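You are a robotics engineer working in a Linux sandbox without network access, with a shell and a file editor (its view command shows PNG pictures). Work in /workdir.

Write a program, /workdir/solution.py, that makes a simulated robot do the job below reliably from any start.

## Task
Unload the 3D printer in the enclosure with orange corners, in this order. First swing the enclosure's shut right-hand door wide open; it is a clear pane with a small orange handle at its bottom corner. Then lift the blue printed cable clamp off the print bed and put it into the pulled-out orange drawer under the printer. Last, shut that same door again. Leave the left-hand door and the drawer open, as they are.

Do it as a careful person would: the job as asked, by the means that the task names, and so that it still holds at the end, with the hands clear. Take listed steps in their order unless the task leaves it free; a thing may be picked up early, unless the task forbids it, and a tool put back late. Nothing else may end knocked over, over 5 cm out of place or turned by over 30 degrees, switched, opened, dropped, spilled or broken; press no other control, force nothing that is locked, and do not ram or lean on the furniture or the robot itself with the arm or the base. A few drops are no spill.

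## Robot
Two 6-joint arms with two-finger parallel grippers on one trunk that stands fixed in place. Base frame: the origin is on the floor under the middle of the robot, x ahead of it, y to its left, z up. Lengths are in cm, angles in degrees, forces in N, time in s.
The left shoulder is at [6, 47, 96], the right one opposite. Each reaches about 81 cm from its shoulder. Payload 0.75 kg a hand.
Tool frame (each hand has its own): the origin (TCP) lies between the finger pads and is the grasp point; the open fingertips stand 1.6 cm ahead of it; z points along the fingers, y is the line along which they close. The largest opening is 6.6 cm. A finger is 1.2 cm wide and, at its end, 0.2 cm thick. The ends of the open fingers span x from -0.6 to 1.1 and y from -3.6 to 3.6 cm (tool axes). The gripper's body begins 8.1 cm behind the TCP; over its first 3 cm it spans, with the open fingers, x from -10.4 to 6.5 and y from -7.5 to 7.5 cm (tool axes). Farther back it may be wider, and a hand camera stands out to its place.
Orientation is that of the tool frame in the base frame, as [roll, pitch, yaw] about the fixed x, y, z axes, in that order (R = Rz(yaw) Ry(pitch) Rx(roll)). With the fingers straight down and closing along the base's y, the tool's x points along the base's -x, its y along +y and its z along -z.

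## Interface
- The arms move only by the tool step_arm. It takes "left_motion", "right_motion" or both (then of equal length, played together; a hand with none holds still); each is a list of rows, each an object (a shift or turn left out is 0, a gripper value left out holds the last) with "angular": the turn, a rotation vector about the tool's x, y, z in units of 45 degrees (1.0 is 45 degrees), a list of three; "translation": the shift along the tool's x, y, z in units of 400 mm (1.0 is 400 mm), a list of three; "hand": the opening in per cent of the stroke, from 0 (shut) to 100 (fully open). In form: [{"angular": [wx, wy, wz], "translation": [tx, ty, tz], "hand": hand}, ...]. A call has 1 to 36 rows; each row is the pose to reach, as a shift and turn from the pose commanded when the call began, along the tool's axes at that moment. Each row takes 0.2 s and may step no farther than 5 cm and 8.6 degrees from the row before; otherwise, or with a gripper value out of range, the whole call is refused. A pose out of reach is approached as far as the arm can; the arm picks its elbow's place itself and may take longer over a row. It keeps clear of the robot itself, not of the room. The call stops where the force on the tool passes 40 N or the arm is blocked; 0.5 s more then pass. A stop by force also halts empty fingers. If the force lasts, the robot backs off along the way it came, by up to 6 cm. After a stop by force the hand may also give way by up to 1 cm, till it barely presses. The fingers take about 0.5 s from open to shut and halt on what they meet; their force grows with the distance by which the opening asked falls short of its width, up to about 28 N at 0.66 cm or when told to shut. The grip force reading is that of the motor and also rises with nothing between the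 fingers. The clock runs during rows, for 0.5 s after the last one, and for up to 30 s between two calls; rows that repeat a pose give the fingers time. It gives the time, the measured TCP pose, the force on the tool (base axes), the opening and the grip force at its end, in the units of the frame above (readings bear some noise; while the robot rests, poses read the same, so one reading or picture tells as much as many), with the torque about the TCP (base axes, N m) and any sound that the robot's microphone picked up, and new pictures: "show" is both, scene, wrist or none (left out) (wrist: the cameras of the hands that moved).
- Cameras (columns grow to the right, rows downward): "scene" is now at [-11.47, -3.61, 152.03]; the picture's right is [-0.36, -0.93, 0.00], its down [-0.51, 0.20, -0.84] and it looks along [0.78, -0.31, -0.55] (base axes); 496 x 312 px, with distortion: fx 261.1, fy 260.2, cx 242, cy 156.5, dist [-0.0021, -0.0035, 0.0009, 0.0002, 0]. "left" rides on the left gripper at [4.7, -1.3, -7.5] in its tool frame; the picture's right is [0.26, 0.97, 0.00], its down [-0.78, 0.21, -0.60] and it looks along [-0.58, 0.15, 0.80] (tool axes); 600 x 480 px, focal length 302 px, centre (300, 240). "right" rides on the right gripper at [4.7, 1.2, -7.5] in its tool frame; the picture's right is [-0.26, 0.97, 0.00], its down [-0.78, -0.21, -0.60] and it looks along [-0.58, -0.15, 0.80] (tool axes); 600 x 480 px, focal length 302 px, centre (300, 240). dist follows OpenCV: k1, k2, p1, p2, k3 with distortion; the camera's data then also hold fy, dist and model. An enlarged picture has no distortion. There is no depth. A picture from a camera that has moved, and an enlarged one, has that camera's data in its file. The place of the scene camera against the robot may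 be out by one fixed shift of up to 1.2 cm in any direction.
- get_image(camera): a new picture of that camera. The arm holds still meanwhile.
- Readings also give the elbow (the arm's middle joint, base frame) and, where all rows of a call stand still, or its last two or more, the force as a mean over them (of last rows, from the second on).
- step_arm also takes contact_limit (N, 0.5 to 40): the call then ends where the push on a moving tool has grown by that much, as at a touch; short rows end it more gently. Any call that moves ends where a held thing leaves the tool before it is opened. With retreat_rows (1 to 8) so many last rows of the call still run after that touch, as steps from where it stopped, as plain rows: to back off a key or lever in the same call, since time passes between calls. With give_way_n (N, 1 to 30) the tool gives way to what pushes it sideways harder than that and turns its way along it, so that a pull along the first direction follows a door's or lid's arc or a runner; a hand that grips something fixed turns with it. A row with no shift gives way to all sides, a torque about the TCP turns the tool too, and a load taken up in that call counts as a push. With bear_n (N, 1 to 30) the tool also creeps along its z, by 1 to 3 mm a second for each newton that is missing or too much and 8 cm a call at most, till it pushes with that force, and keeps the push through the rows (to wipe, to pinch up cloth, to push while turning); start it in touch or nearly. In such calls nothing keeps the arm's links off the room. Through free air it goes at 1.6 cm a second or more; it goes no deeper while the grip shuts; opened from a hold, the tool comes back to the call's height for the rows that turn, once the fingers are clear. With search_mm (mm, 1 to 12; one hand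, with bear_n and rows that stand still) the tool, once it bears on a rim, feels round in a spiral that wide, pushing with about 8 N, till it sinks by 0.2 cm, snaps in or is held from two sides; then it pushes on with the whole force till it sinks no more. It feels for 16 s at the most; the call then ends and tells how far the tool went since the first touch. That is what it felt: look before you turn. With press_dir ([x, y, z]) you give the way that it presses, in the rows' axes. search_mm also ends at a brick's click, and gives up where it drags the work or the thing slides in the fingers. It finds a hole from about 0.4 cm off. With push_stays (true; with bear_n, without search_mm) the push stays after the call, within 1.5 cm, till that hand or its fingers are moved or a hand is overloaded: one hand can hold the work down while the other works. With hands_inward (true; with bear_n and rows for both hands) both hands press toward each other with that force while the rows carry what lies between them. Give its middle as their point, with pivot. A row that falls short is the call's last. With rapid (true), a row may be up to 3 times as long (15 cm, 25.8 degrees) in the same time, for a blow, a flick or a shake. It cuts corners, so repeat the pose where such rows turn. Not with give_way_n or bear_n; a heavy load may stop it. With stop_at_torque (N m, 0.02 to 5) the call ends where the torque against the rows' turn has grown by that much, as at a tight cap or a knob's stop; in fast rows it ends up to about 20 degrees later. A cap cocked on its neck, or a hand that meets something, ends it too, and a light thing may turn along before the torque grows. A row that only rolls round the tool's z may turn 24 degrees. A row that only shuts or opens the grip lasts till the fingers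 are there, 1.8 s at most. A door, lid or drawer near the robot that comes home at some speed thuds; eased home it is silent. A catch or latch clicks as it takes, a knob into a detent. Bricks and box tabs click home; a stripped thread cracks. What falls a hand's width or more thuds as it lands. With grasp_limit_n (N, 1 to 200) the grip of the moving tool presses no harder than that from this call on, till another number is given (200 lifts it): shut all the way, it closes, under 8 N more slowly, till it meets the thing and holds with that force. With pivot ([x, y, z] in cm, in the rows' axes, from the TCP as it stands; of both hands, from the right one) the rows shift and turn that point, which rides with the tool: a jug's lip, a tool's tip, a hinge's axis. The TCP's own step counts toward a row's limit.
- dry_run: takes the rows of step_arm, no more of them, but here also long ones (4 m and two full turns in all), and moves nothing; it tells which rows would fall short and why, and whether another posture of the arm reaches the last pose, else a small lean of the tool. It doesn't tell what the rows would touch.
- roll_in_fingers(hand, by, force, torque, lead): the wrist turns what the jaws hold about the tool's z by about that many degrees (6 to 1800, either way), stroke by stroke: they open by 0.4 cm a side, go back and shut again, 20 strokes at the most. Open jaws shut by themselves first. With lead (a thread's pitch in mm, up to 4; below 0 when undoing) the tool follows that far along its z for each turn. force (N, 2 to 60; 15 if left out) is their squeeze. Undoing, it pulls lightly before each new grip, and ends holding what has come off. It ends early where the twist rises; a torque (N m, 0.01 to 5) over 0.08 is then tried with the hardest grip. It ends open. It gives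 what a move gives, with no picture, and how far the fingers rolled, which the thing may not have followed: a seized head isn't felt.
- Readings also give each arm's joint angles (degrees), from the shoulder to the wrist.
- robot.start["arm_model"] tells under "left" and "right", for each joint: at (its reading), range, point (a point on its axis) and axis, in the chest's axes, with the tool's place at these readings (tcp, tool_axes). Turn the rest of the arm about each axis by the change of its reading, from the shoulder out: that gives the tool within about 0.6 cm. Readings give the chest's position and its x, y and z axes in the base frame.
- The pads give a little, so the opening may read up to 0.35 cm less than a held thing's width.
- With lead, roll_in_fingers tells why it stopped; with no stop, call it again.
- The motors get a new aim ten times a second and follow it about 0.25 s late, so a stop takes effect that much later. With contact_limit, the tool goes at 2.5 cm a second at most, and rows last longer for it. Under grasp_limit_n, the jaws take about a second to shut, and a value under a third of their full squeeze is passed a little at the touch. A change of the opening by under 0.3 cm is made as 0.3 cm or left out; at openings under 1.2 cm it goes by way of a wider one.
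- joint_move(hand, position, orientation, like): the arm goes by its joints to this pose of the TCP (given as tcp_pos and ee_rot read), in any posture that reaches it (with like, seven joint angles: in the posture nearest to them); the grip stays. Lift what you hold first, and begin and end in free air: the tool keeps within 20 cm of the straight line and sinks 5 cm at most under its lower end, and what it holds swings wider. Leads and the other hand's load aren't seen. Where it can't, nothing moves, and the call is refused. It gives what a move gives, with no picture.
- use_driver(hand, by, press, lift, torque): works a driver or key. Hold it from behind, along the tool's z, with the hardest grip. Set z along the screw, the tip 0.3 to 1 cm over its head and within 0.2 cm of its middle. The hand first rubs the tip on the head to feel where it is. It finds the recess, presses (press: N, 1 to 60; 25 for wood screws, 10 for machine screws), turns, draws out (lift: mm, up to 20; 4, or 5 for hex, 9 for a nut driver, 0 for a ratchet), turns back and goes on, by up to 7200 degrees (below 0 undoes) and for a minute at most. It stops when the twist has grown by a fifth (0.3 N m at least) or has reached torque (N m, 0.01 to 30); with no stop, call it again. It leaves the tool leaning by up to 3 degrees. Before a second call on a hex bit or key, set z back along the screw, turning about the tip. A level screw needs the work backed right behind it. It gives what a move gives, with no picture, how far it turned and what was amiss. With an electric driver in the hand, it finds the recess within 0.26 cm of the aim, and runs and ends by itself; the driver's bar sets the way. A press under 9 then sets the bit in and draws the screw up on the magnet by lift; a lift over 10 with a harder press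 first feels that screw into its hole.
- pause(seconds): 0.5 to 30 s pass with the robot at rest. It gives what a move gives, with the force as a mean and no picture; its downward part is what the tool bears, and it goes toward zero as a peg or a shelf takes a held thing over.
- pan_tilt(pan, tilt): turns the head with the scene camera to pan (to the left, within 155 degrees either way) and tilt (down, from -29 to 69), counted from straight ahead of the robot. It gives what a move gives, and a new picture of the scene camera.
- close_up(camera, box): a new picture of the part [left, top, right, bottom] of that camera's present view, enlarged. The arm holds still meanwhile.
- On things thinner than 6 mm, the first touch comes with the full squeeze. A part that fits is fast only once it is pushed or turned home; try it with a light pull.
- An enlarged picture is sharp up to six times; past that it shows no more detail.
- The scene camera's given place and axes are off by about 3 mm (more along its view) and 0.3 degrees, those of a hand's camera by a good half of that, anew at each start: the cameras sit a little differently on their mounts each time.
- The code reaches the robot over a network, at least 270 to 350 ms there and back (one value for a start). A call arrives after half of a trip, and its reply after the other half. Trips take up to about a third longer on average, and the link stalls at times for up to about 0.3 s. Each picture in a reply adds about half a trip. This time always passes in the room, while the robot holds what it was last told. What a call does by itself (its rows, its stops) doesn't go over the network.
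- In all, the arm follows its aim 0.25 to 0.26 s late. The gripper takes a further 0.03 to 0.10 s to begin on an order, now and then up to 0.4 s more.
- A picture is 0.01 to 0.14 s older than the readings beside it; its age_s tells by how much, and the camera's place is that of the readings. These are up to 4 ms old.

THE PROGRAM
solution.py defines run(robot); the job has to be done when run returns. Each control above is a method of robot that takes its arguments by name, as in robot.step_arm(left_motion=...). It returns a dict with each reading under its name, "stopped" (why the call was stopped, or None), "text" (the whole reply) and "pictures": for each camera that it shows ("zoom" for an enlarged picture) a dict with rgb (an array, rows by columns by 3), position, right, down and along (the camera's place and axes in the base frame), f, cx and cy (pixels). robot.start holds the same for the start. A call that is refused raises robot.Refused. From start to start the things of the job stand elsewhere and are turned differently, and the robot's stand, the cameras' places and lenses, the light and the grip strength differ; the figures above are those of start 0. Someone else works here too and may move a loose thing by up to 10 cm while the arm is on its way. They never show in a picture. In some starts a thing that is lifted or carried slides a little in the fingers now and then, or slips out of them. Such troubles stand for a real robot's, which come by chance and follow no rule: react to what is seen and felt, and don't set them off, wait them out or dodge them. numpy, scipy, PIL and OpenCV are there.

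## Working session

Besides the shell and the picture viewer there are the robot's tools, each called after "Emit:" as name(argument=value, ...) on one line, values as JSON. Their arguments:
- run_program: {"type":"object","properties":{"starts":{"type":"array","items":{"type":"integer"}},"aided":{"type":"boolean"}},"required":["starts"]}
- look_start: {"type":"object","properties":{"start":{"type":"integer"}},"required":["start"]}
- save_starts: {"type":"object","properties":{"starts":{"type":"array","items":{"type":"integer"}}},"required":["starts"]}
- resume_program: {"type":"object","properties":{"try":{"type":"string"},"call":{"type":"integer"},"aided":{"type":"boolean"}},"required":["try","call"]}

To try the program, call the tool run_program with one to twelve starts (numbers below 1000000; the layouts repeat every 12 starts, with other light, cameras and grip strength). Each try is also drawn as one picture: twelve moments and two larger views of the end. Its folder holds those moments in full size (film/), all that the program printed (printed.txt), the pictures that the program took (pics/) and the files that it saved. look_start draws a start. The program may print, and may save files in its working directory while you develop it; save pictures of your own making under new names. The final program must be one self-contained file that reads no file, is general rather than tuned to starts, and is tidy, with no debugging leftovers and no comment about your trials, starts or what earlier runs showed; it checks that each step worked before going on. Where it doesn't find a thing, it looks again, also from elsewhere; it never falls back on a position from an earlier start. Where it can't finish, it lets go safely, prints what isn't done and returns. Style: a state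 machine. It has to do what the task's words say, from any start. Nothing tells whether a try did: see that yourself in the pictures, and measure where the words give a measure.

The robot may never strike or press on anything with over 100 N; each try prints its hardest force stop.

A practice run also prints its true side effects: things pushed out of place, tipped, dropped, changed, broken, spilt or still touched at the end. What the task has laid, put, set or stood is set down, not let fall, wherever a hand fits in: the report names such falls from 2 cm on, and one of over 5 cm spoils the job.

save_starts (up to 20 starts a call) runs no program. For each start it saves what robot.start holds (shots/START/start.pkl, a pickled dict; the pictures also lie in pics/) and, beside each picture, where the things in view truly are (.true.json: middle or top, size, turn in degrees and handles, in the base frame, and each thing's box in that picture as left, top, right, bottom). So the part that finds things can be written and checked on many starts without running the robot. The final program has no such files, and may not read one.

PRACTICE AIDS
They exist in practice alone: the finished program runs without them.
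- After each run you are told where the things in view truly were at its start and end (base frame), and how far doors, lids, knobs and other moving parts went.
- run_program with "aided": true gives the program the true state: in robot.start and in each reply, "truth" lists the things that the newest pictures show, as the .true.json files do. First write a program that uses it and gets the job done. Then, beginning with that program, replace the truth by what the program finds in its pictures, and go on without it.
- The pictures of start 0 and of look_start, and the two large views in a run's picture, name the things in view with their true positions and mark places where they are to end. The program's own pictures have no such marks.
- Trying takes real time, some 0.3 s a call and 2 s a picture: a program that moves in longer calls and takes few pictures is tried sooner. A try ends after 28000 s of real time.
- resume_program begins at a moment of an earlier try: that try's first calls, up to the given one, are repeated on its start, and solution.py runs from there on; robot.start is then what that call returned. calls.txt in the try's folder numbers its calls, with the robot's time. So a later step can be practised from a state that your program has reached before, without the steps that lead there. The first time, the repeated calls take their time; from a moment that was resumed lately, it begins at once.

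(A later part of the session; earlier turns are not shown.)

```bash
cd /workdir/dev; cat p1.py p5.py
```

```text
"""Unload the 3D printer: open the right door, put the clamp into the drawer, shut the door.

Lengths are in cm and angles in degrees. All planning is done in the enclosure's frame: its
origin is at the foot of the right door's hinge, x points into the enclosure, y to the left, z up.
"""
import collections
import contextlib
import copy
import enum
import itertools

import cv2
import numpy as np
from scipy.ndimage import map_coordinates
from scipy.optimize import least_squares
from scipy.spatial import ConvexHull
from scipy.spatial.distance import cdist
from scipy.spatial.transform import Rotation


# ------------------------------------------------------------------------------------ geometry

def vec(*values):
    return np.array(values, float)


def turn(axis, degrees):
    """Rotation matrices about the x (0), y (1) or z (2) axis."""
    angle = np.radians(np.asarray(degrees, float))
    i, j = (axis + 1) % 3, (axis + 2) % 3
    rot = np.zeros(angle.shape + (3, 3))
    rot[..., axis, axis] = 1
    rot[..., i, i] = rot[..., j, j] = np.cos(angle)
    rot[..., j, i] = np.sin(angle)
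    rot[..., i, j] = -np.sin(angle)
    return rot


def apply(rot, v):
    return (rot @ np.asarray(v, float)[..., None])[..., 0]


def rotvec(rot):
    return Rotation.from_matrix(rot).as_rotvec(degrees=True)


def from_rotvec(v):
    return Rotation.from_rotvec(v, degrees=True).as_matrix()


def aim(heading, dip, roll=0.0):
    """Tool axes with the fingers along this heading, dipped below the level and rolled."""
    return turn(2, heading) @ turn(1, 90 + np.asarray(dip, float)) @ turn(2, roll)


def grid(*axes):
    """One flat array per axis, which together hold every combination."""
    return np.array(list(itertools.product(*axes)), float).T


def corners(x0, x1, y0, y1, z0, z1):
    return grid((x0, x1), (y0, y1), (z0, z1)).T


def beads(start, end, count):
    return np.linspace(start, end, count, axis=-2)


# ------------------------------------------------------------------------ the room and the arms

TABLE_HEIGHT = 93.0
BED_Z = 6.5
DRAWER_FLOOR_Z = -9.9
DRAWER_Y = (4.0, 20.6)
DOOR_WIDTH = 21.8
LEFT_HINGE = vec(0, 44.2, 0)

FIXED_BOXES = (
    (0.5, 55.6, -5.5, 49.7, -5.0, 0.0),         # table top
    (0.5, 55.6, -5.5, 49.7, 43.2, 62.0),        # roof and what stands on it
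    (0.5, 5.7, -5.5, 0.0, -93.0, 43.2),         # right post
    (0.5, 5.7, 44.2, 49.7, -93.0, 43.2),        # left post
    (-1.0, 0.5, 45.7, 49.0, 3.0, 11.0),         # power button
    (5.0, 55.6, -5.0, -2.0, 0.0, 43.2),         # right pane
    (5.0, 55.6, 46.2, 49.2, 0.0, 43.2),         # left pane
    (1.6, 6.0, 5.3, 32.2, 0.0, 3.5),            # printer's panel, with its keys and dial
    (2.4, 6.0, 5.3, 32.2, 0.0, 5.1),
    (4.7, 30.0, 5.3, 32.2, 0.0, BED_Z),         # print bed and its tab
    (2.6, 5.0, 21.5, 29.5, 6.2, BED_Z),
    (22.5, 31.0, 8.5, 15.0, 26.5, 43.0),        # print head
    (27.0, 37.0, -2.0, 44.0, 27.5, 43.0),       # gantry
    (28.5, 39.0, 0.0, 7.5, 0.0, 43.0),          # right column
    (28.5, 39.0, 31.5, 44.0, 0.0, 43.0),        # left column
    (-1.8, 1.0, 21.8, 38.5, -10.2, -5.4),       # shut drawer
    (4.0, 60.0, -84.0, -27.5, -93.0, 62.0),     # the black enclosure and the room its door takes
    (-6.0, 4.0, -34.0, -30.6, 3.5, 57.0),
    (-17.4, -6.0, -32.0, -28.9, 3.5, 57.0))
DOOR_BOXES = np.array([(-0.3, 0.3, -0.5, DOOR_WIDTH, 0.3, 43.2),        # pane
                       (-2.9, 0.3, 18.6, DOOR_WIDTH, 0.3, 1.7)])        # handle
TRUNK_BOXES = ((-20.0, 18.5, -62.0, 62.0, 0.0, 84.0), (-24.0, -7.0, -9.0, 9.0, 84.0, 160.0))
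ARM_FOOT = (-12.0, 9.7, -9.4, 9.4, -96.0, -5.2)      # seen from the shoulder

UPPER_ARM, FOREARM, HAND = vec(5.955, 0, 30), 30.0, 19.97
JOINT_LEVERS = vec(1.1, 1.1, 0.8, 0.3, 0.35, 0.2)   # how far a degree moves the hand
FULL_OPENING = 6.6
FINGERTIP = 1.6
FINGER_BALLS = np.array([  # x, y beyond the pad, z, radius
    (0.25, 0.1, 1.2, 0.5), (0.2, 0.4, -0.2, 0.8), (0.1, 0.8, -2.0, 1.2), (0.0, 1.4, -4.2, 1.7),
    (0.0, 2.1, -6.5, 2.1)])
HAND_BALLS = np.array(  # the rail, the bracket, the wrist
    [(0, y, -8.6, r) for y, r in ((-5.6, 2.4), (-2.8, 2.8), (0, 3.0), (2.8, 2.8), (5.6, 2.4))]
    + [(-8.2, 0, -10.6, 2.9), (-4.8, 0, -12.0, 2.3), (0, 0, -13.0, 3.0), (0, 0, -16.5, 3.2)])
CAMERA_BALL = vec(5.3, 1.35, -8.3, 1.4)
FOREARM_RADII = vec(3.6, 3.4, 3.3, 3.3, 3.3, 3.5, 3.8, 4.2, 4.6, 5.0, 5.3)
UPPER_ARM_RADII = np.full(8, 5.3)
NO_BALLS = np.zeros((0, 4))


def box_distance(points, boxes):
    """Signed distance of each point from the nearest of the axis-aligned boxes."""
    boxes = np.asarray(boxes, np.float32).reshape(-1, 3, 2)
    points = np.moveaxis(points, -1, 0).astype(np.float32, order="C")
    best = np.full(points.shape[1:], np.inf, np.float32)
    for box in boxes:
        x, y, z = (np.maximum(low - p, p - high) for (low, high), p in zip(box, points))
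        outside = np.sqrt(np.maximum(x, 0) ** 2 + np.maximum(y, 0) ** 2 + np.maximum(z, 0) ** 2)
        best = np.minimum(best, outside + np.minimum(np.maximum(np.maximum(x, y), z), 0))
    return best


def ball_distance(points, balls):
    """Signed distance of each point from the nearest of the balls (x, y, z, radius)."""
    if not len(balls) or not points.size:
        return np.full(points.shape[:-1], np.inf)
    apart = cdist(points.reshape(-1, 3), balls[:, :3]) - balls[:, 3]
    return apart.min(1).reshape(points.shape[:-1])


class Room:
    """What is known of the enclosure and of the things in it."""

    def __init__(self, site):
        self.site = np.array(site, float)   # the enclosure's x, y, z and yaw in the base frame
        self.door = 0.0
        self.left_door = 100.0
        self.drawer_front = -13.0
        self.drawer_contents = NO_BALLS
        self.clamp_balls = NO_BALLS

    def from_base(self, points):
        return (points - self.site[:3]) @ turn(2, self.site[3])

    def to_base(self, points):
        return points @ turn(2, self.site[3]).T + self.site[:3]

    def drawer_walls(self):
        front, (right, left) = self.drawer_front, DRAWER_Y
        return [(x0, x1, y0, y1, -10.3, -5.5) for x0, x1, y0, y1 in (
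            (front, front + 0.3, right, left), (front, 1, right, right + 0.3),
            (front, 1, left - 0.3, left))]

    def distance(self, points):
        """Distance from everything but the right door and the clamp."""
        floor = (self.drawer_front - 2, 1, *DRAWER_Y, -10.3, DRAWER_FLOOR_Z)
        mirrored = ((points - LEFT_HINGE) * vec(1, -1, 1)) @ turn(2, self.left_door)
        return np.min([box_distance(points, [*FIXED_BOXES, *self.drawer_walls(), floor]),
                       box_distance(mirrored, DOOR_BOXES) - 0.3,
                       ball_distance(points, self.drawer_contents)], axis=0)

    def shelter(self, points):
        """How far points lie inside the space low over the table and the drawer."""
        return -box_distance(points, [(0.0, 50, -2, 46, -5, 17),
                                      (self.drawer_front + 1, 8, 4.0, 20.6, -15, 17)])


def links(q):
    """Elbow and wrist, seen from the shoulder, and the tool's axes at joint angles q."""
    upper = turn(2, q[..., 0]) @ turn(1, q[..., 1])
    fore = upper @ turn(1, q[..., 2])
    elbow = upper @ UPPER_ARM
    tool = fore @ turn(2, q[..., 3]) @ turn(1, q[..., 4]) @ turn(2, q[..., 5])
    return elbow, elbow + FOREARM * fore[..., 2], tool


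def forward(q):
    """The TCP, seen from the shoulder, and the tool's axes at joint angles q."""
    _, wrist, rot = links(np.asarray(q, float))
    return wrist + HAND * rot[..., 2], rot


def inverse(tcp, rot):
    """Joint angles for tool poses that are given from the shoulder."""
    w = tcp - HAND * rot[..., 2]
    upper, kink = np.linalg.norm(UPPER_ARM), np.arctan2(UPPER_ARM[0], UPPER_ARM[2])
    cosine = ((w ** 2).sum(-1) - upper ** 2 - FOREARM ** 2) / (2 * upper * FOREARM)
    bend = np.arccos(np.clip(cosine, -1, 1))
    lift = (np.arctan2(np.hypot(w[..., 0], w[..., 1]), w[..., 2])
            - np.arctan2(FOREARM * np.sin(bend), upper + FOREARM * np.cos(bend)))
    waist = np.arctan2(w[..., 1], w[..., 0])
    m = turn(1, -np.degrees(lift + bend)) @ turn(2, -np.degrees(waist)) @ rot
    return np.degrees(np.stack([
        waist, lift - kink, bend + kink, np.arctan2(m[..., 1, 2], m[..., 0, 2]),
        np.arccos(np.clip(m[..., 2, 2], -1, 1)), np.arctan2(m[..., 2, 1], -m[..., 2, 0])], -1))


class ArmModel:
    """An arm's poses and clearances in the enclosure's frame, in true joint angles."""

    def __init__(self, room, shoulder, limits):
        self.room, self.shoulder = room, shoulder
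        self.low, self.high = limits[:, 0] + 8, limits[:, 1] - 8
        self.low[0], self.high[0] = -105, 105
        self.low[4] = 14            # the wrist stays bent one way, off its singular posture
        self.low[2] = 22            # the elbow is never quite straight
        self.offsets = np.zeros(6)  # true joint angles less their readings
        self.shyness = 0.5          # how far it stays from where the robot stops it to spare itself
        self.load = NO_BALLS        # what the hand holds, in the tool's frame
        self.other_arm = NO_BALLS   # the idle arm, in the base frame

    def pose(self, q):
        tcp, rot = forward(q)
        return self.room.from_base(self.shoulder + tcp), turn(2, -self.room.site[3]) @ rot

    def solve(self, tcp, rot):
        """Joint angles for tool poses; NaN where a pose is out of reach."""
        q = inverse(self.room.to_base(tcp) - self.shoulder, turn(2, self.room.site[3]) @ rot)
        return np.where(((q < self.low) | (q > self.high)).any(-1, keepdims=True), np.nan, q)

    def balls(self, q, opening):
        """Balls round the fingers, the load, the hand, the forearm and the upper arm, in order.

        Gives their centres in the base frame, and their radii.
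        """
        elbow, wrist, rot = links(q)
        finger = FINGER_BALLS + vec(0, opening / 2, 0, 0)
        camera = CAMERA_BALL * vec(1, -np.sign(self.shoulder[1]), 1, 1)
        tool = np.r_[finger, finger * vec(1, -1, 1, 1), self.load, HAND_BALLS, [camera]]
        centres = np.concatenate([
            wrist[:, None] + (tool[:, :3] + vec(0, 0, HAND)) @ rot.transpose(0, 2, 1),
            beads(wrist, elbow, len(FOREARM_RADII)),
            beads(elbow * 7 / 8, elbow * 0, len(UPPER_ARM_RADII))], 1)
        return centres + self.shoulder, np.r_[tool[:, 3], FOREARM_RADII, UPPER_ARM_RADII]

    def clearance(self, q, opening, door=None, working=False):
        """Least gap to the surroundings for each posture; -inf for one that is out of reach.

        The fingers of a working hand are meant to be at the door or the clamp, and may come
        closer to other things than the rest of the arm.
        """
        shape = q.shape[:-1]
        door = np.broadcast_to(self.room.door if door is None else door, shape).ravel()
        q = q.reshape(-1, 6)
        result = np.full(len(q), -np.inf)
        valid = ~np.isnan(q[:, 0])
        centres, radii = self.balls(q[valid], opening)
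        points = self.room.from_base(centres)
        gap = np.minimum(self.room.distance(points), ball_distance(centres, self.other_arm) - 2)
        work_gap = np.minimum(box_distance(points @ turn(2, door[valid]), DOOR_BOXES),
                              ball_distance(points, self.room.clamp_balls))
        fingers = 2 * len(FINGER_BALLS)
        if working:
            work_gap[:, :fingers] = np.inf
            gap[:, :fingers] += np.tile(vec(1.5, 1.3, 1.2, 0.8, 0.4), 2)
            gap[:, fingers:fingers + len(self.load)] = np.inf
        elif len(self.load):    # what is carried stays where it could be taken up again if it fell
            middle = points[:, fingers:fingers + len(self.load)].mean(1)
            gap[:, 0] = np.minimum(gap[:, 0], self.room.shelter(middle) + 2)
        result[valid] = np.minimum((np.minimum(gap, work_gap) - radii).min(1),
                                   2 * (self.own_gap(q[valid], opening) - self.shyness))
        return result.reshape(shape)

    def own_gap(self, q, opening):
        """Least gap to the robot itself, as it reckons it, or to the wrist's singular place."""
        centres, radii = self.balls(q - self.offsets, opening)
        count = len(radii) - len(FOREARM_RADII) - len(UPPER_ARM_RADII)
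        tool, upper = centres[:, :count], centres[:, -len(UPPER_ARM_RADII):]
        squares = ((tool ** 2).sum(-1)[..., None] + (upper ** 2).sum(-1)[:, None]
                   - 2 * tool @ upper.transpose(0, 2, 1))
        own = np.minimum(np.sqrt(np.abs(squares.min(-1))) - 6.0,
                         box_distance(tool - self.shoulder, ARM_FOOT))
        outward = ((centres[:, count] - self.shoulder) * turn(2, q[:, 0])[..., 0]).sum(-1)
        return np.min([(own - radii[:count]).min(1), (outward - 5) / 2,
                       (box_distance(centres, TRUNK_BOXES) - radii).min(1)], axis=0)


# ---------------------------------------------------------------------------------- the station

DOOR_SWEEP = apply(turn(2, np.arange(0, 131, 10)), vec(0, 23, 1))
DRAWER_REGION = corners(-17, 3, 3, 22, -10, -5)
CLAMP_REGION = np.r_[corners(1, 30, 0, 44, 0, 8), DRAWER_REGION]


class Station:
    """The robot at the enclosure: it measures the room and has one arm at work at a time."""

    def __init__(self, robot):
        self.head = Head(robot)
        if not any(self.head.find_enclosure(pan) for pan in (None, 0, -35, 35)):
            raise Setback("the enclosure is not in sight")
        self.room = Room(self.head.site())
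        self.arms = [Arm(robot, hand, self.room) for hand in ("left", "right")]
        self.arm = self.arms[0]     # the one at work
        self.sighted = False        # whether its last picture showed the landmarks
        self.head.face(vec(-8, 16, 4))
        self.measure_left_door()
        self.homes = {}
        for arm, other in (self.arms, self.arms[::-1]):
            arm.other_arm = other.body()
            self.homes[arm] = folded_posture(arm)
            self.rest(arm)
            other.other_arm = arm.body()
        if not self.head.align(self.head.close_view(corners(-3, 3, -4, 48, -10, 6)), 100):
            raise Setback("the enclosure's front is hidden")
        self.room.site = self.head.site()
        self.calibration = Calibration(self.room, self.arms)
        self.measure_left_door()
        self.measure_drawer()
        self.measure_door()

    def rest(self, arm):
        """Fold an arm up; tells whether it had to move."""
        away = travel(arm.q, self.homes[arm]) > 6
        if away:
            arm.go(self.homes[arm])
        return away

    def employ(self, arm):
        """Set an arm to work. At first its hand is shown the printer, to calibrate it."""
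        if arm is not self.arm:
            self.rest(self.arm)
        self.arm = arm
        for posture in [] if arm.sightings else viewpoints(arm, vec(3, 18, 2.5), 10):
            arm.go(posture)
            self.sight()
            if arm.sightings:
                break
        if not arm.sightings:
            raise Setback(f"the {arm.hand} hand's camera does not make out the enclosure")
        return arm

    def scenery(self):
        return LANDMARKS + drawer_at(self.room.drawer_front)

    def sight(self):
        """Look with the working hand, and correct its calibration by the landmarks that it sees."""
        arm, door = self.arm, door_at(self.room.door)
        fixed, loose = (self.scenery(), door) if self.room.door else (self.scenery() + door, [])
        view, tcp = arm.look(), arm.pose(arm.q)[0]
        fit = Fit(view, fixed, tcp, np.repeat((0.6, 1.5), 3), loose, search=False)
        if fit.share < (0.45 if arm.sightings else 0.8):
            fit = max(fit, Fit(view, fixed, tcp, np.repeat((1.2, 4.0), 3), loose),
                      key=lambda choice: choice.support)
        self.sighted = (fit.support >= 40 and fit.share >= 0.5
                        and self.calibration.add(arm, view, fit))
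        return arm.view()

    def views(self, region):
        """Ever more thorough looks at a region: by the head, with the arm out of the way, by hand."""
        yield self.head.close_view(region)
        self.rest(self.arm)
        yield self.head.close_view(region)
        for arm in self.arms:
            for height in (18, 6):
                for posture in viewpoints(arm, region.mean(0), height)[:1]:
                    self.employ(arm).go(posture)
                    yield self.sight()

    def find_setting(self, name, region, model, settings, scenery):
        for view in self.views(region):
            setting = best_setting(view, model, settings, scenery)
            if setting is not None:
                return setting, view
        raise Setback(f"{name} is not to be seen")

    def measure_left_door(self):
        view = self.head.close_view(corners(-22, 0, 36, 58, 0, 2))
        angle = best_setting(view, left_door_at, np.arange(60, 131, 0.7), LANDMARKS)
        if angle is not None:
            self.room.left_door = angle

    def measure_drawer(self):
        self.room.drawer_front, view = self.find_setting(
            "the pulled-out drawer", DRAWER_REGION, drawer_at, np.arange(-17, -6, 0.15), LANDMARKS)
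        self.room.drawer_contents = drawer_contents(view, self.room.drawer_front)

    def measure_door(self):
        angle, view = self.find_setting(
            "the door", DOOR_SWEEP, door_at, np.arange(-2, 133, 0.7), self.scenery())
        angle = refine_door(view, angle, self.scenery())
        self.room.door = angle if angle > SHUT_WITHIN else 0.0

    def find_clamp(self):
        """The clamp's pose, wherever it lies."""
        for view in self.views(CLAMP_REGION):
            for foot in clamp_sightings(view, self.room):
                if not view.covers:
                    view = self.head.close_view(foot + corners(-5, 5, -5, 5, 0, 2))
                pose = clamp_pose(view, foot)
                if clamp_overlap(view, pose) > 0.4:
                    return pose
        raise Setback("the clamp is not to be seen")
```

```bash
cd /workdir/dev; cat p3.py
```

```text
# ------------------------------------------------------------------------------------ planning

class Setback(Exception):
    """A step has not worked."""


def travel(a, b):
    """Roughly how far the hand moves between two postures."""
    return np.linalg.norm((b - a) * JOINT_LEVERS, axis=-1)


def densify(path, step=1.0):
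    """The same joint path, with a posture at least every so many cm of travel."""
    pieces = [np.linspace(a, b, int(travel(a, b) / step) + 2)[1:] for a, b in zip(path, path[1:])]
    return np.concatenate([[path[0]], *pieces])


class Router:
    """Finds a joint path through free air by growing a random tree from each end."""

    def __init__(self, arm, start, goal, opening, margin):
        self.arm, self.opening, self.margin = arm, opening, margin
        self.ends = np.array([start, goal])
        self.end_gaps = arm.clearance(self.ends, opening)
        self.random = np.random.default_rng(0)

    def free_part(self, a, b):
        """The postures from a toward b up to the first tight one, and whether b is reached."""
        q = densify([a, b], 1.5)
        near_ends = self.end_gaps - 0.2 + 0.12 * travel(q[:, None], self.ends)
        free = self.arm.clearance(q, self.opening) >= np.minimum(self.margin, near_ends.min(1))
        return (q, True) if free.all() else (q[:free.argmin()], False)

    def grow(self, tree, target):
        nearest = travel(np.array([branch[-1] for branch in tree]), target).argmin()
        part, whole = self.free_part(tree[nearest][-1], target)
        for posture in [*part[5:-1:5], *part[-1:]] if whole or len(part) > 1 else []:
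            tree.append([*tree[nearest], posture])
        return whole

    def search(self, rounds=400):
        if self.free_part(*self.ends)[1]:
            return list(self.ends)
        trees = [[[end]] for end in self.ends]
        for count in range(rounds):
            spread = vec(30, 40, 40, 40, 40, 40) * min(0.3 + count / 100, 1.5)
            target = self.random.uniform(np.maximum(self.ends.min(0) - spread, self.arm.low),
                                         np.minimum(self.ends.max(0) + spread, self.arm.high))
            grown, other = trees[count % 2], trees[1 - count % 2]
            self.grow(grown, target)
            if self.grow(other, grown[-1][-1]):
                return self.shorten(trees[0][-1] + trees[1][-1][-2::-1])
        return None

    def shorten(self, path):
        for _ in range(60):
            steps = np.sort(self.random.uniform(0, len(path) - 1, 2))
            i, j = steps.astype(int)
            a, b = (path[k] + (path[k + 1] - path[k]) * (s - k) for k, s in zip((i, j), steps))
            if i < j and self.free_part(a, b)[1]:
                path = [*path[:i + 1], a, b, *path[j + 1:]]
        return path


def route(arm, start, goal, opening):
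    """A joint path between two postures that keeps as well clear of things as it can."""
    for margin in (3.2, 2.2, 1.4):
        path = Router(arm, start, goal, opening, margin).search()
        if path is not None:
            return path
    raise Setback("there is no free way for the arm")


def smoothness(q):
    """A penalty for paths (along the first axis) on which a joint has to whirl."""
    jump = np.abs(np.diff(q, axis=0)).max((0, -1))
    return np.nan_to_num(np.maximum(jump - 15, 0) / 10, nan=np.inf)


class Hold:
    """A way of working the door.

    Its settings are the hand's slant to the door, its dip, its roll and its height.
    """

    def __init__(self, point, facing, contact, opening, retreat, slants, dips, rolls, heights):
        self.point, self.facing, self.contact = point, facing, contact
        self.opening, self.retreat = opening, retreat
        first, last, *rest = grid(slants, slants, dips, rolls, heights)
        self.choices = np.array([[first, *rest], [last, *rest]]).transpose(2, 0, 1)

    def pose(self, angle, setting, away=0.0):
        """The tool's pose with the door at this angle; away is 1 where it stands off."""
        slant, dip, roll, height = np.moveaxis(setting, -1, 0)
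        rot, door = aim(angle + self.facing + slant, dip, roll), turn(2, angle)
        point = self.point + np.multiply.outer(height, vec(0, 0, 1))
        point = point + np.multiply.outer(away, self.retreat)
        return apply(door, point) - apply(rot, self.contact), rot

    def angle(self, tcp, rot):
        """The door's angle when the tool works it from this pose."""
        x, y, _ = tcp + rot @ self.contact
        return np.degrees(np.arctan2(-x, y) - np.arctan2(-self.point[0], self.point[1]))


PINCH = Hold(vec(-2.0, 20.9, 0), 0, vec(0.25, 0, 0.7), 3.2, vec(-4.5, 0, 1.0),
             range(-30, 31, 10), (14, 18, 22), (-90, 90), (0.74,))
CAGE = Hold(vec(0, 20.4, 0), -90, vec(0, 0, 0), FULL_OPENING, vec(0, 6.0, 0),
            range(-45, 46, 9), (5, 15, 27, 40), (0, 180), (6, 10, 15))
PUSH = Hold(vec(-0.1, 19.0, 0), 0, vec(0.25, 0, FINGERTIP), 0.0, vec(-4.0, 0, 0),
            range(-45, 46, 15), (15, 27, 40), (-90, 0, 90), (4, 8))


class Swing:
    """The best settings of a hold for turning the door from one angle to another."""

    def __init__(self, arm, hold, start, end):
        self.arm, self.hold, self.start, self.end = arm, hold, start, end
        count = int(abs(end - start) / 10) + 2
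        share = np.r_[0, np.linspace(0, 1, count), 1][:, None]
        away = np.r_[1, np.zeros(count), 1][:, None]
        angles = start + (end - start) * share
        first, last = hold.choices.transpose(1, 0, 2)
        q = arm.solve(*hold.pose(angles, first + (last - first) * share[..., None], away))
        scores = -smoothness(q) - 0.008 * (np.abs(first[:, 0]) + np.abs(last[:, 0]))
        if hold is PINCH:
            scores -= 0.02 * np.abs(last - first)[:, 0]
        usable = np.isfinite(scores)
        gaps = arm.clearance(q[:, usable], hold.opening, angles, working=True).min(0)
        bend = q[:, usable, 4].min(0)
        scores[usable] += np.minimum(gaps, 2.5) + np.minimum(bend - 30, 0) / 20
        self.score, self.settings = scores.max(), hold.choices[scores.argmax()]

    def pose(self, angle, away=0.0):
        share = np.clip((angle - self.start) / (self.end - self.start), 0, 1)
        first, last = self.settings
        return self.hold.pose(angle, first + np.multiply.outer(share, last - first), away)


def best_swing(arms, hold, start, end):
    swing = max((Swing(arm, hold, start, end) for arm in arms), key=lambda choice: choice.score)
    if swing.score < -1.5:
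        raise Setback("no arm can follow the door")
    return swing


CLAMP_BALLS = np.array([(x, 0, 0.9, 1.3) for x in (-2.3, -0.8, 0.8, 2.3)])
CLAMP_HALF_LENGTH = 3.47
GRASP_POINT = vec(-2.2, 0, 0)   # the clamp is taken by the ribbed end that is nearer to the hand
RELEASE_OPENING = 3.8
UP = vec(0, 0, 1)


def clamp_balls(pose):
    """Balls round the clamp at each of these poses."""
    centres = pose[..., None, :3] + CLAMP_BALLS[:, :3] @ turn(2, -pose[..., 3])
    return np.concatenate([centres, 0 * centres[..., :1] + CLAMP_BALLS[:, 3:]], -1)


def clamp_hold(pose, skew, dip):
    """The tool's pose with its fingertips beside the clamp's end, just off what it stands on."""
    rot = aim(pose[..., 3] + skew, dip)
    tcp = pose[..., :3] + apply(turn(2, pose[..., 3]), GRASP_POINT) - apply(rot, vec(0.3, 0, 0.8))
    tcp -= 0.7 * np.sin(np.radians(skew))[..., None] * rot[..., 1]
    tcp[..., 2] = pose[..., 2] + 0.25 - FINGERTIP * rot[..., 2, 2] + 1.1 * np.abs(rot[..., 2, 0])
    return tcp, rot


def stretch_penalty(q):
    return np.nan_to_num(np.maximum(40 - q[..., 2], 0) / 25 + np.maximum(30 - q[..., 4], 0) / 20)


class Grasp:
    """An arm's best way to take the clamp. Askew, the closing fingers turn it into line."""

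    def __init__(self, arm, clamp):
        flip, skew, dip = grid((0, 180), range(-48, 49, 4), range(20, 81, 4))
        tcp, rot = clamp_hold(clamp + np.outer(flip, vec(0, 0, 0, 1)), skew, dip)
        q = arm.solve(np.array([tcp, self.above(tcp, rot)]), rot)
        gaps = arm.clearance(q, 5.5, working=True).min(0)
        scores = (np.minimum(gaps, 1.8) - np.abs(skew) / 35 - np.abs(dip - 56) / 40
                  - stretch_penalty(q[0]))
        scores[gaps < 0.3] = -np.inf
        best = scores.argmax()
        self.arm, self.score, self.gap = arm, scores[best], gaps[best]
        self.flip, self.skew, self.dip = flip[best], skew[best], dip[best]
        self.opening = min(5.0 + abs(self.skew) / 15, FULL_OPENING)

    @staticmethod
    def above(tcp, rot):
        return tcp - 2.5 * rot[..., 2] + 3.0 * UP

    def pose(self, clamp, away=0.0):
        """The tool's pose with the clamp at this pose; away is 1 where it stands off."""
        tcp, rot = clamp_hold(clamp + vec(0, 0, 0, self.flip), self.skew, self.dip)
        return tcp + away * (self.above(tcp, rot) - tcp), rot

    def load(self):
        """Balls round the clamp once it is held, in the tool's frame."""
        tcp, rot = clamp_hold(np.zeros(4), 0.0, self.dip)
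        return np.c_[(CLAMP_BALLS[:, :3] - tcp) @ rot, CLAMP_BALLS[:, 3]]


class Placement:
    """The best free spot in the drawer for the clamp, which was taken with the hand at this dip.

    Where the hand has to be steeper there, the clamp's free end lands first and it tips level.
    """

    def __init__(self, arm, held_dip):
        room = arm.room
        x, y, yaw = grid(np.arange(room.drawer_front + 2, -1.5, 0.75),
                         np.arange(DRAWER_Y[0] + 2, DRAWER_Y[1] - 1.9, 0.75), range(-120, 121, 8))
        spots = np.c_[x, y, 0 * x + DRAWER_FLOOR_Z, yaw]
        centres = clamp_balls(spots)[..., :3]
        tall = room.drawer_contents[room.drawer_contents[:, 3] > 0.6]
        gap = np.minimum(box_distance(centres, room.drawer_walls()), ball_distance(centres, tall))
        gap = np.minimum(gap, 0.5 - centres[..., 0]).min(1) - 1.3
        unevenness = 0.3 * np.clip(room.drawer_front + 4 - centres[..., 0].min(1), 0, 1)
        for ball in room.drawer_contents:
            overlap = np.clip(2.0 - ball_distance(centres, ball[None]).min(1), 0, 1)
            unevenness = np.maximum(unevenness, overlap * (ball[2] + ball[3] - DRAWER_FLOOR_Z))
        merit = 1.5 * np.minimum(gap, 1.2) - unevenness
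        spot, dip = grid(np.flatnonzero(gap > 0.3), range(28, 81, 4))
        spots, merit = spots[spot.astype(int)], merit[spot.astype(int)]
        self.spot, self.dip, self.tilt = spots, dip, np.maximum(dip - held_dip, 0)
        way = [self.pose(0), self.pose(0, 3), self.pose(0, 6.5), self.pose(1), self.pose(1, 6.5)]
        q = np.array([arm.solve(*pose) for pose in way])
        scores = merit - np.abs(dip - held_dip) / 30 - stretch_penalty(q).max(0)
        scores[np.isnan(q).any((0, 2))] = -np.inf
        gaps = np.full(len(scores), np.inf)
        for postures in q:
            alive = np.isfinite(scores) & (gaps > 0.3)
            gaps[alive] = np.minimum(
                gaps[alive], arm.clearance(postures[alive], RELEASE_OPENING, working=True))
        scores = np.where(gaps > 0.3, scores + 1.5 * np.minimum(gaps, 1.5), -np.inf)
        if not np.isfinite(scores).any():
            raise Setback("the hand cannot get to a free spot in the drawer")
        best = scores.argmax()
        self.gap, self.score = gaps[best], scores[best]
        self.spot, self.dip, self.tilt = spots[best], dip[best], self.tilt[best]

    def pose(self, tilted, lift=0.0):
        """The tool's pose with the clamp at this share of its tilt, about its free end."""
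        tcp, rot = clamp_hold(self.spot, 0 * self.dip, self.dip)
        lever = GRASP_POINT + vec(-CLAMP_HALF_LENGTH, 0, 0.9)
        swing = turn(1, tilted * self.tilt) @ lever - lever
        return tcp + apply(turn(2, self.spot[..., 3]), swing) + lift * UP, rot


def viewpoints(arm, target, height):
    """Postures in front of the enclosure that show a point to the hand's camera, the best first."""
    x, y, heading, dip = grid((-14, -11, -8), range(8, 36, 4), range(-60, 61, 10), (30, 45, 60, 75))
    tcp, rot = np.c_[x, y, 0 * x + height], aim(heading, dip)
    q = arm.solve(tcp, rot)
    line = apply(rot.transpose(0, 2, 1), target - tcp) - CAMERA_BALL[:3] * vec(1, 0, 1)
    astray = np.degrees(np.arccos(line @ vec(-0.34, 0, 0.94) / np.linalg.norm(line, axis=1)))
    gaps = arm.clearance(q, FULL_OPENING)
    scores = np.minimum(gaps, 3.5) - astray / 20 - np.abs(heading) / 60 - np.abs(q[:, 3]) / 90
    return [q[k] for k in np.argsort(-np.nan_to_num(scores, nan=-np.inf))[:24:8] if gaps[k] > 1.5]


def folded_posture(arm):
    """A posture that is out of the way of the door, of the other arm and of the head's view."""
    waist, shoulder, roll = grid(range(-60, 61, 10), (-55, -45, -35), (-90, -45, 0, 45, 90))
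    q = np.c_[waist, shoulder, 70 - shoulder, 0 * roll, 0 * roll + 100, roll]
    gaps = np.min([arm.clearance(q, FULL_OPENING, door) for door in range(0, 131, 10)], axis=0)
    return q[(np.minimum(gaps, 3.5) - 0.01 * np.abs(waist) - 0.002 * np.abs(roll)
              - 0.005 * np.abs(shoulder + 45)).argmax()]
```

```bash
cd /workdir/dev; cat p4.py dbg.py
```

```text
# -------------------------------------------------------------------------------------- moving

STIFFNESS = vec(1.7, 2.4, 3.0, 0.85, 0.85, 0.85)    # N m for a degree that a joint is held back
FRICTION_LEADS = np.array([(-0.15, -0.5, -0.65, -0.3, -0.3, -0.3),     # going down
                           (0.15, 0.5, 0.3, 0.3, 0.3, 0.3)])           # going up


class Stopped(Setback):
    """A move was ended by the robot."""


class Arm(ArmModel):
    """A real arm: it allows for its joints' friction and for the error of their readings."""

    def __init__(self, robot, hand, room):
        model = robot.start["arm_model"][hand]
        super().__init__(room, np.add(robot.start["chest position"], model["point"][1]),
                         np.delete(model["range"], 2, axis=0))
        self.robot, self.hand = robot, hand
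        self.mount = np.zeros(6)        # shift and turn of the hand's camera on its mount
        self.sightings = []
        self.rising = np.ones(6, int)   # which way each joint last turned
        self.sag = 1.7                  # the shoulder's extra lead for lifting the stretched arm
        self.trim = np.zeros(3)         # what the commands need on top of the joints' leads
        self.opening = FULL_OPENING
        self.clicks = 0                 # how many have been heard during its moves
        self.note(robot.start)
        self.command = forward(self.reading)

    def note(self, reply):
        self.reply = reply
        self.clicks += "click" in reply["text"]
        self.width = reply[f"{self.hand}_grip_width"]
        self.force = np.array(reply[f"{self.hand}_wrist_force"])
        rot = Rotation.from_euler("xyz", reply[f"{self.hand}_ee_rot"], degrees=True).as_matrix()
        self.reading = inverse(np.array(reply[f"{self.hand}_tcp_pos"]) - self.shoulder, rot)

    @property
    def q(self):
        return self.reading + self.offsets

    @staticmethod
    def stretch(q):
        elbow, wrist, _ = links(q)
        return max((elbow + 1.2 * wrist) @ turn(2, q[0])[:, 0] / 80, 0)

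    def lead(self, q, push):
        """How far the joints' commands have to be ahead: for their friction, or for a push."""
        leads = FRICTION_LEADS.copy()
        leads[0, 1] -= self.sag * self.stretch(q)
        if push is None:
            return leads[self.rising, range(6)]
        levers = (self.pose(q + 0.01 * np.eye(6))[0] - self.pose(q)[0]) / np.radians(0.01) / 100
        return leads.mean(0) + levers @ push / STIFFNESS

    def send(self, poses):
        """Play commanded poses as rows."""
        rows = [self.command]
        for tcp, rot in poses:
            start, axes = rows[-1]
            twist = rotvec(axes.T @ rot)
            parts = int(max(np.linalg.norm(tcp - start) / 4.5, np.linalg.norm(twist) / 7.5)) + 1
            rows += [(start + share * (tcp - start), axes @ from_rotvec(share * twist))
                     for share in np.linspace(0, 1, parts + 1)[1:]]
        rows = rows[1:]
        while rows:
            origin, axes = self.command
            part = list(itertools.takewhile(
                lambda row: np.linalg.norm(rotvec(axes.T @ row[1])) < 150, rows[:36]))
            motion = [{"translation": ((tcp - origin) @ axes / 40).tolist(),
                       "angular": (rotvec(axes.T @ rot) / 45).tolist(),
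                       "hand": 100 * self.opening / FULL_OPENING} for tcp, rot in part]
            self.note(self.robot.step_arm(**{f"{self.hand}_motion": motion}))
            if self.reply["stopped"]:
                self.halt(self.reply["stopped"])
            if "out of reach" in self.reply["text"]:
                self.shyness += 0.4
                self.halt("has come to the end of its reach")
            self.command, rows = part[-1], rows[len(part):]

    def halt(self, reason):
        """Begin afresh from where the arm has come to a stand."""
        self.command = forward(self.reading + self.lead(self.q, np.zeros(3)))
        self.trim = np.zeros(3)
        raise Stopped(f"the {self.hand} arm {reason}")

    def drive(self, path, pace, touching=False, push=None):
        """Go along a joint path, by pace cm a row (a number or a function of the postures)."""
        paces = np.broadcast_to(pace(path) if callable(pace) else pace, len(path))
        times = np.r_[0, np.cumsum(travel(path[:-1], path[1:]) / paces[1:] + 1e-9)]
        rows = np.linspace(0, times[-1], int(times[-1]) + 2)[1:]
        poses, extreme, was_rising = [], path[0], self.rising[1]
        for q in np.array([np.interp(rows, times, joint) for joint in path.T]).T:
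            back = (extreme - q) * (2 * self.rising - 1)
            reverses = back > 0.12 / JOINT_LEVERS
            extreme = np.where(reverses | (back < 0), q, extreme)
            self.rising = self.rising ^ reverses
            tcp, rot = forward(extreme - self.offsets + self.lead(q, push))
            poses.append((tcp + self.trim, rot))
        self.send(poses + poses[-1:])
        if self.miss(path[-1]) > 4 and push is None:
            self.halt("has not got where it was sent")
        if not touching:
            self.learn(extreme, self.rising[1] != was_rising and travel(path[0], path[-1]) < 12)

    def learn(self, goal, shoulder_reversed):
        """Let the commands make up for what the arm has just missed its goal by."""
        miss = forward(goal - self.offsets)[0] - forward(self.reading)[0]
        if shoulder_reversed and self.stretch(goal) > 0.3:
            lever = np.cross(turn(2, goal[0])[:, 1], forward(goal)[0]) * np.radians(1)
            short = miss @ lever / (lever @ lever)
            change = short * (2 * self.rising[1] - 1) / self.stretch(goal)
            self.sag = np.clip(self.sag + 0.7 * change, 0.5, 3.0)
            miss = miss if self.rising[1] else miss - 0.7 * short * lever
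        self.trim = np.clip(self.trim + miss, -1.8, 1.8)

    def follow(self, path, pace, touching=False, push=None):
        """Drive along a path, and go on after the stops that mean nothing.

        A stretched arm's friction alone can pass for a push, and a pane that has brushed both
        open fingers for a thing that was held.
        """
        path = densify(path, 0.25)
        while True:
            try:
                return self.drive(path, pace, touching, push)
            except Stopped as stop:
                done = travel(self.q, path).argmin()
                if "left the tool" in str(stop):
                    harmless = self.opening > 0
                else:
                    harmless = "force" in str(stop) and not touching and self.q[2] < 60
                if not harmless or done < 2:
                    raise
                path = np.array([self.q, *path[min(done + 1, len(path) - 1):]])

    def miss(self, goal):
        (p0, p1), (r0, r1) = forward([self.q, goal])
        return np.linalg.norm(p1 - p0) + 0.05 * np.linalg.norm(rotvec(r0.T @ r1))

    def reach(self, tcp, rot):
        q = self.solve(tcp, rot)
        if np.isnan(q).any():
            raise Setback(f"a pose is out of the {self.hand} arm's reach")
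        return q

    def go(self, goal):
        """Go to a posture through free air, slowly where it is tight."""
        def pace(q):
            return np.clip(1.5 * self.clearance(q, self.opening), 1.5, 5.0)
        self.follow(route(self, self.q, goal, self.opening), pace)

    def glide(self, tcp, rot, pace=1.0, within=0.25, touching=False):
        """Take the tool straight to a pose nearby; in free air, make up for what it misses by."""
        start, axes = self.pose(self.q)
        share = np.linspace(0, 1, 6)[1:, None]
        path = self.reach(start + share * (tcp - start),
                          axes @ from_rotvec(share * rotvec(axes.T @ rot)))
        self.follow([self.q, *path], pace, touching)
        for _ in range(3):
            if not touching and self.miss(path[-1]) > within:
                self.follow([self.q, path[-1]], 0.7)

    def bear(self, posture, force):
        """Push along the enclosure's x, with the force turned a little toward the arm's own line.

        Straight across that line, the friction of shoulder and elbow would lock the arm.
        """
        heading = np.clip(0.55 * (self.q[0] - self.room.site[3]), -28, 28)
        with contextlib.suppress(Stopped):
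            self.follow([self.q, posture], 0.5, True, force * turn(2, heading)[:, 0])

    def grip(self, opening):
        if opening != self.opening:
            self.opening = opening
            self.send([self.command] * 3)

    def holds(self, widths):
        return self.opening == 0 and widths[0] < self.width < widths[1]

    def body(self):
        centres, radii = self.balls(self.q[None], FULL_OPENING)
        return np.c_[centres[0], radii]

    def look(self):
        self.picture = self.robot.get_image(camera=self.hand)["pictures"][self.hand]
        return self.view()

    def view(self):
        """The picture that the hand has just taken, placed where its camera is believed to be."""
        tcp, rot = forward(self.reading)
        view = View(self.picture).moved(rot.T, -rot.T @ (tcp + self.shoulder))
        self.camera = view.eye, view.axes
        view.eye, view.axes = self.mounted(self.mount)
        view.covers = [finger.moved(np.eye(3), vec(0, side * self.width / 2, 0))
                       for finger, side in zip(FINGERS, (-1, 1))]
        return view.moved(*self.pose(self.q)[::-1])

    def mounted(self, mount):
        eye, axes = self.camera
        return eye + axes @ mount[:3], axes @ from_rotvec(mount[3:])


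class Calibration:
    """Joint offsets, camera mounts and the enclosure's site, from what the hands have seen."""

    SITE_SPREAD = vec(0.8, 0.8, 0.5, 0.7)
    ARM_SPREAD = vec(0.5, 0.5, 0.5, 2.5, 2.5, 2.5, 0.17, 0.17, 0.3, 0.2, 0.2, 0.2)
    POSE_NOISE = vec(0.12, 0.12, 0.12, 0.25, 0.25, 0.25)

    def __init__(self, room, arms):
        self.room, self.arms, self.first_site = room, arms, room.site.copy()
        self.values = np.zeros(4 + 12 * len(arms))
        self.spread = np.r_[self.SITE_SPREAD, np.tile(self.ARM_SPREAD, len(arms))]

    def add(self, arm, view, fit):
        """Take in a fit of the landmarks to a hand's picture, unless it belies all the others."""
        cost = np.sum(self.misses(self.values) ** 2) / 2
        seen = view.moved(*fit.inverse())
        noise = np.linalg.inv(fit.information) + np.diag(self.POSE_NOISE ** 2)
        arm.sightings.append((arm.reading, seen.eye, seen.axes, fit.pivot,
                              np.linalg.inv(np.linalg.cholesky(noise))))
        result = least_squares(self.misses, self.values, x_scale=self.spread)
        credible = result.cost < cost + 25
        if credible:
            self.values = result.x
        else:
            arm.sightings.pop()
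        self.misses(self.values)
        return credible

    def misses(self, values):
        self.room.site = self.first_site + values[:4]
        misses = [values / self.spread]
        for arm, own in zip(self.arms, values[4:].reshape(-1, 12)):
            arm.offsets, arm.mount = own[:6], own[6:]
            if arm.sightings:
                readings, eyes, axes, pivots, weights = map(np.array, zip(*arm.sightings))
                tcp, rot = arm.pose(readings + arm.offsets)
                eye, view_axes = arm.mounted(arm.mount)
                error = rot @ view_axes @ axes.transpose(0, 2, 1)
                shift = tcp + rot @ eye + apply(error, pivots - eyes) - pivots
                miss = apply(weights, np.c_[shift, rotvec(error)])
                miss[-1] *= 2
                misses.append(miss.ravel())
        return np.concatenate(misses)


class Head:
    """The scene camera, with its own idea of where the enclosure stands."""

    def __init__(self, robot):
        self.robot = robot
        self.picture = robot.start["pictures"]["scene"]
        self.rot, self.shift = np.eye(3), np.zeros(3)

    def turn_to(self, pan, tilt):
        self.picture = self.robot.pan_tilt(pan=float(pan), tilt=float(tilt))["pictures"]["scene"]

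    def face(self, point):
        x, y, z = (point - self.shift) @ self.rot - self.picture["position"]
        self.turn_to(np.degrees(np.arctan2(y, x)), np.degrees(np.arctan2(-z, np.hypot(x, y))))

    def whole_view(self):
        return View(self.picture).moved(self.rot, self.shift)

    def close_view(self, points):
        view = self.whole_view()
        pixels = np.clip(view.project(points), 0, view.size - 1)
        box = [*np.floor(pixels.min(0)), *np.ceil(pixels.max(0))]
        reply = self.robot.close_up(camera="scene", box=[int(edge) for edge in box])
        return View(reply["pictures"]["zoom"]).moved(self.rot, self.shift)

    def find_enclosure(self, pan):
        """Whether the enclosure shows with the head at this pan (None: as it stands)."""
        if pan is not None:
            self.turn_to(pan, 35)
        site = search_enclosure(View(self.picture))
        self.rot = turn(2, -site[3])
        self.shift = -self.rot @ site[:3]
        return self.align(self.whole_view(), 40)

    def align(self, view, least_support):
        fit = Fit(view, LANDMARKS, vec(0, 20, 0), (1.5, 1.5, 1, 0.3, 0.3, 3), search=False)
        if fit.support < least_support or fit.share < 0.45:
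            return False
        rot, shift = fit.inverse()
        self.rot, self.shift = rot @ self.rot, rot @ self.shift + shift
        return True

    def site(self):
        middle = vec(0, 20, 0)
        yaw = -rotvec(self.rot)[2]
        return vec(*((middle - self.shift) @ self.rot - turn(2, yaw) @ middle), yaw)


# ---- dev only: everything goes to log.txt / log.pkl
import pickle, time, builtins, traceback
np.set_printoptions(precision=2, suppress=True, linewidth=200)
LOG = {'moves': [], 'views': [], 'lines': []}
TRUTH = {}
NOW = {'t': 0, 'room': None}
def log(*a): LOG['lines'].append(f"{NOW['t']:5.0f} " + ' '.join(str(x) for x in a))
def print(*a): log('PRINT', *a); builtins.print(f"{NOW['t']:.0f}", *a)
def truth():
    r, o = NOW['room'], ''
    if 'blue cable clamp' in TRUTH and r is not None:
        c = TRUTH['blue cable clamp']; piv = np.array(TRUTH['orange enclosure right door']['pivot'])
        o += f" TRUE clamp {np.array(c['centre']) - piv} yaw {c['yaw'] + 90:.0f} tilt {c['tilt']} door {TRUTH['orange enclosure right door']['now']}"
    return o
SEEN = {}
def changes():
    o = ''
    for name, t in TRUTH.items():
        if name in ('orange enclosure right door', 'blue cable clamp'): continue
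        now = np.array(t['now'] if 'now' in t else t['centre'], float)
        if name in SEEN and np.abs(now - SEEN[name]).max() > (0.03 if 'now' in t else .15): o += f' MOVED {name} {SEEN[name]} -> {now}'; SEEN[name] = now
        SEEN.setdefault(name, now)
    return o
def keep(view, tag, solids=(), scenery=(), **more):
    LOG['views'].append(dict(tag=tag, jpg=cv2.imencode('.jpg', view.rgb[:, :, ::-1], [1, 95])[1], eye=view.eye, axes=view.axes, focal=view.focal, centre=view.centre, covers=[s.points for s in view.covers],
                             outline=outline(view, solids, scenery, 3)[1] if len(solids) else np.zeros((0, 2)), t=NOW['t'], **more))
    return len(LOG['views']) - 1
class Spy:
    def __init__(s, r): s.r, s.start, s.Refused = r, r.start, r.Refused; s.take(r.start)
    def take(s, reply):
        NOW['t'] = reply.get('t', NOW['t'])
        for t in reply.get('truth', []) or []: TRUTH[t['name']] = t
        snd = [l for l in reply.get('text', '').split('\n') if 'sound' in l.lower() or 'click' in l or 'thud' in l]
        if snd: log('SOUND', snd, {k: v for k, v in reply.items() if 'sound' in k or 'hear' in k})
        if reply.get('stopped'): log('STOP', reply['stopped'])
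        return reply
    def __getattr__(s, name): return lambda **k: s.take(getattr(s.r, name)(**k))
def wrap(owner, name, after):
    old = getattr(owner, name) if not isinstance(owner, dict) else owner[name]
    def new(*a, **k):
        t = time.process_time(); r = old(*a, **k); NOW['cpu'] = round(time.process_time() - t, 1); after(r, *a, **k); return r
    if isinstance(owner, dict): owner[name] = new
    else: setattr(owner, name, new)
_drive = Arm.drive
def drive(self, path, pace, touching=False, push=None):
    q0 = self.reading; NOW['room'] = self.room
    try: _drive(self, path, pace, touching, push)
    finally:
        LOG['moves'].append(dict(hand=self.hand, q0=q0, q=self.reading, cmd=inverse(*self.command), rising=self.rising.copy(), goal=path[-1] - self.offsets, touching=touching, F=self.force, t=self.reply['t'], stopped=self.reply['stopped'], path=path[::4], offsets=self.offsets))
        p, R = self.pose(self.q); g = self.pose(path[-1])[0]
        log(f"  {self.hand[0]} p={p} miss={p - g} e={self.q[2]:.0f} up={self.rising[1]} trim={self.trim} F={self.force.round(0)} w={self.width} {'T' if touching else ''}{'' if push is None else round(float(np.linalg.norm(push)), 1)}" + changes())
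Arm.drive = drive
wrap(Arm, 'grip', lambda r, s, o: log('  grip', round(o, 1), '->', s.width, changes()))
wrap(Fit, '__init__', lambda r, s, view, solids, pivot, spread, scenery=(), search=True: log('  fit', keep(view.moved(*s.inverse()), 'fit', solids, scenery), s.motion, s.support, round(s.share, 2)))
wrap(globals(), 'best_setting', lambda r, view, model, settings, scenery, slack=4: log('  setting', keep(view, 'set', model(r) if r is not None else [], scenery), r if r is None else round(r, 2)))
wrap(globals(), 'clamp_sightings', lambda r, view, room: log('  sightings', keep(view, 'search'), r))
wrap(globals(), 'refine_clamp', lambda r, view, pose, spread, search: log('  clamp', pose, '->', r, 'overlap %.2f -> %.2f' % (clamp_overlap(view, pose), clamp_overlap(view, r)), truth()))
wrap(globals(), 'route', lambda r, arm, a, b, o: log('  route', len(r), 'len %.0f' % travel(np.array(r[1:]), np.array(r[:-1])).sum(), 'gap %.1f' % arm.clearance(densify(r), o).min(), 'cpu', NOW['cpu']))
wrap(globals(), 'best_swing', lambda r, *a: log('  swing', r.arm.hand, r.settings.tolist(), round(r.score, 2), 'cpu', NOW['cpu']))
wrap(Calibration, 'add', lambda r, s, arm, view, fit: log('  calib' + ('' if r else ' REJECTED'), 'site', s.room.site, 'off', arm.offsets, 'mount', arm.mount, 'chi', round(float((s.misses(s.values) ** 2).sum()), 1)))
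wrap(Station, 'measure_door', lambda r, s: log('  door', round(s.room.door, 1), truth()))
wrap(Grasp, '__init__', lambda r, s, arm, clamp: log('  grasp', arm.hand, 'score %.1f gap %.1f skew %d dip %d' % (s.score, s.gap, s.skew, s.dip)))
wrap(Placement, '__init__', lambda r, s, *a: log('  place', s.spot, 'score %.1f gap %.1f dip %d tilt %d' % (s.score, s.gap, s.dip, s.tilt), 'cpu', NOW['cpu']))
_step = Job.step
def step(self, state):
    if state is not State.CHOOSE_STEP: log('==', state.name, truth())
    return _step(self, state)
Job.step = step
_run = run
def run(robot):
    try: _run(Spy(robot))
    except BaseException:
        log(traceback.format_exc()); raise
    finally:
        pickle.dump(LOG, open('log.pkl', 'wb')); open('log.txt', 'w').write('\n'.join(LOG['lines']) + '\n')
```

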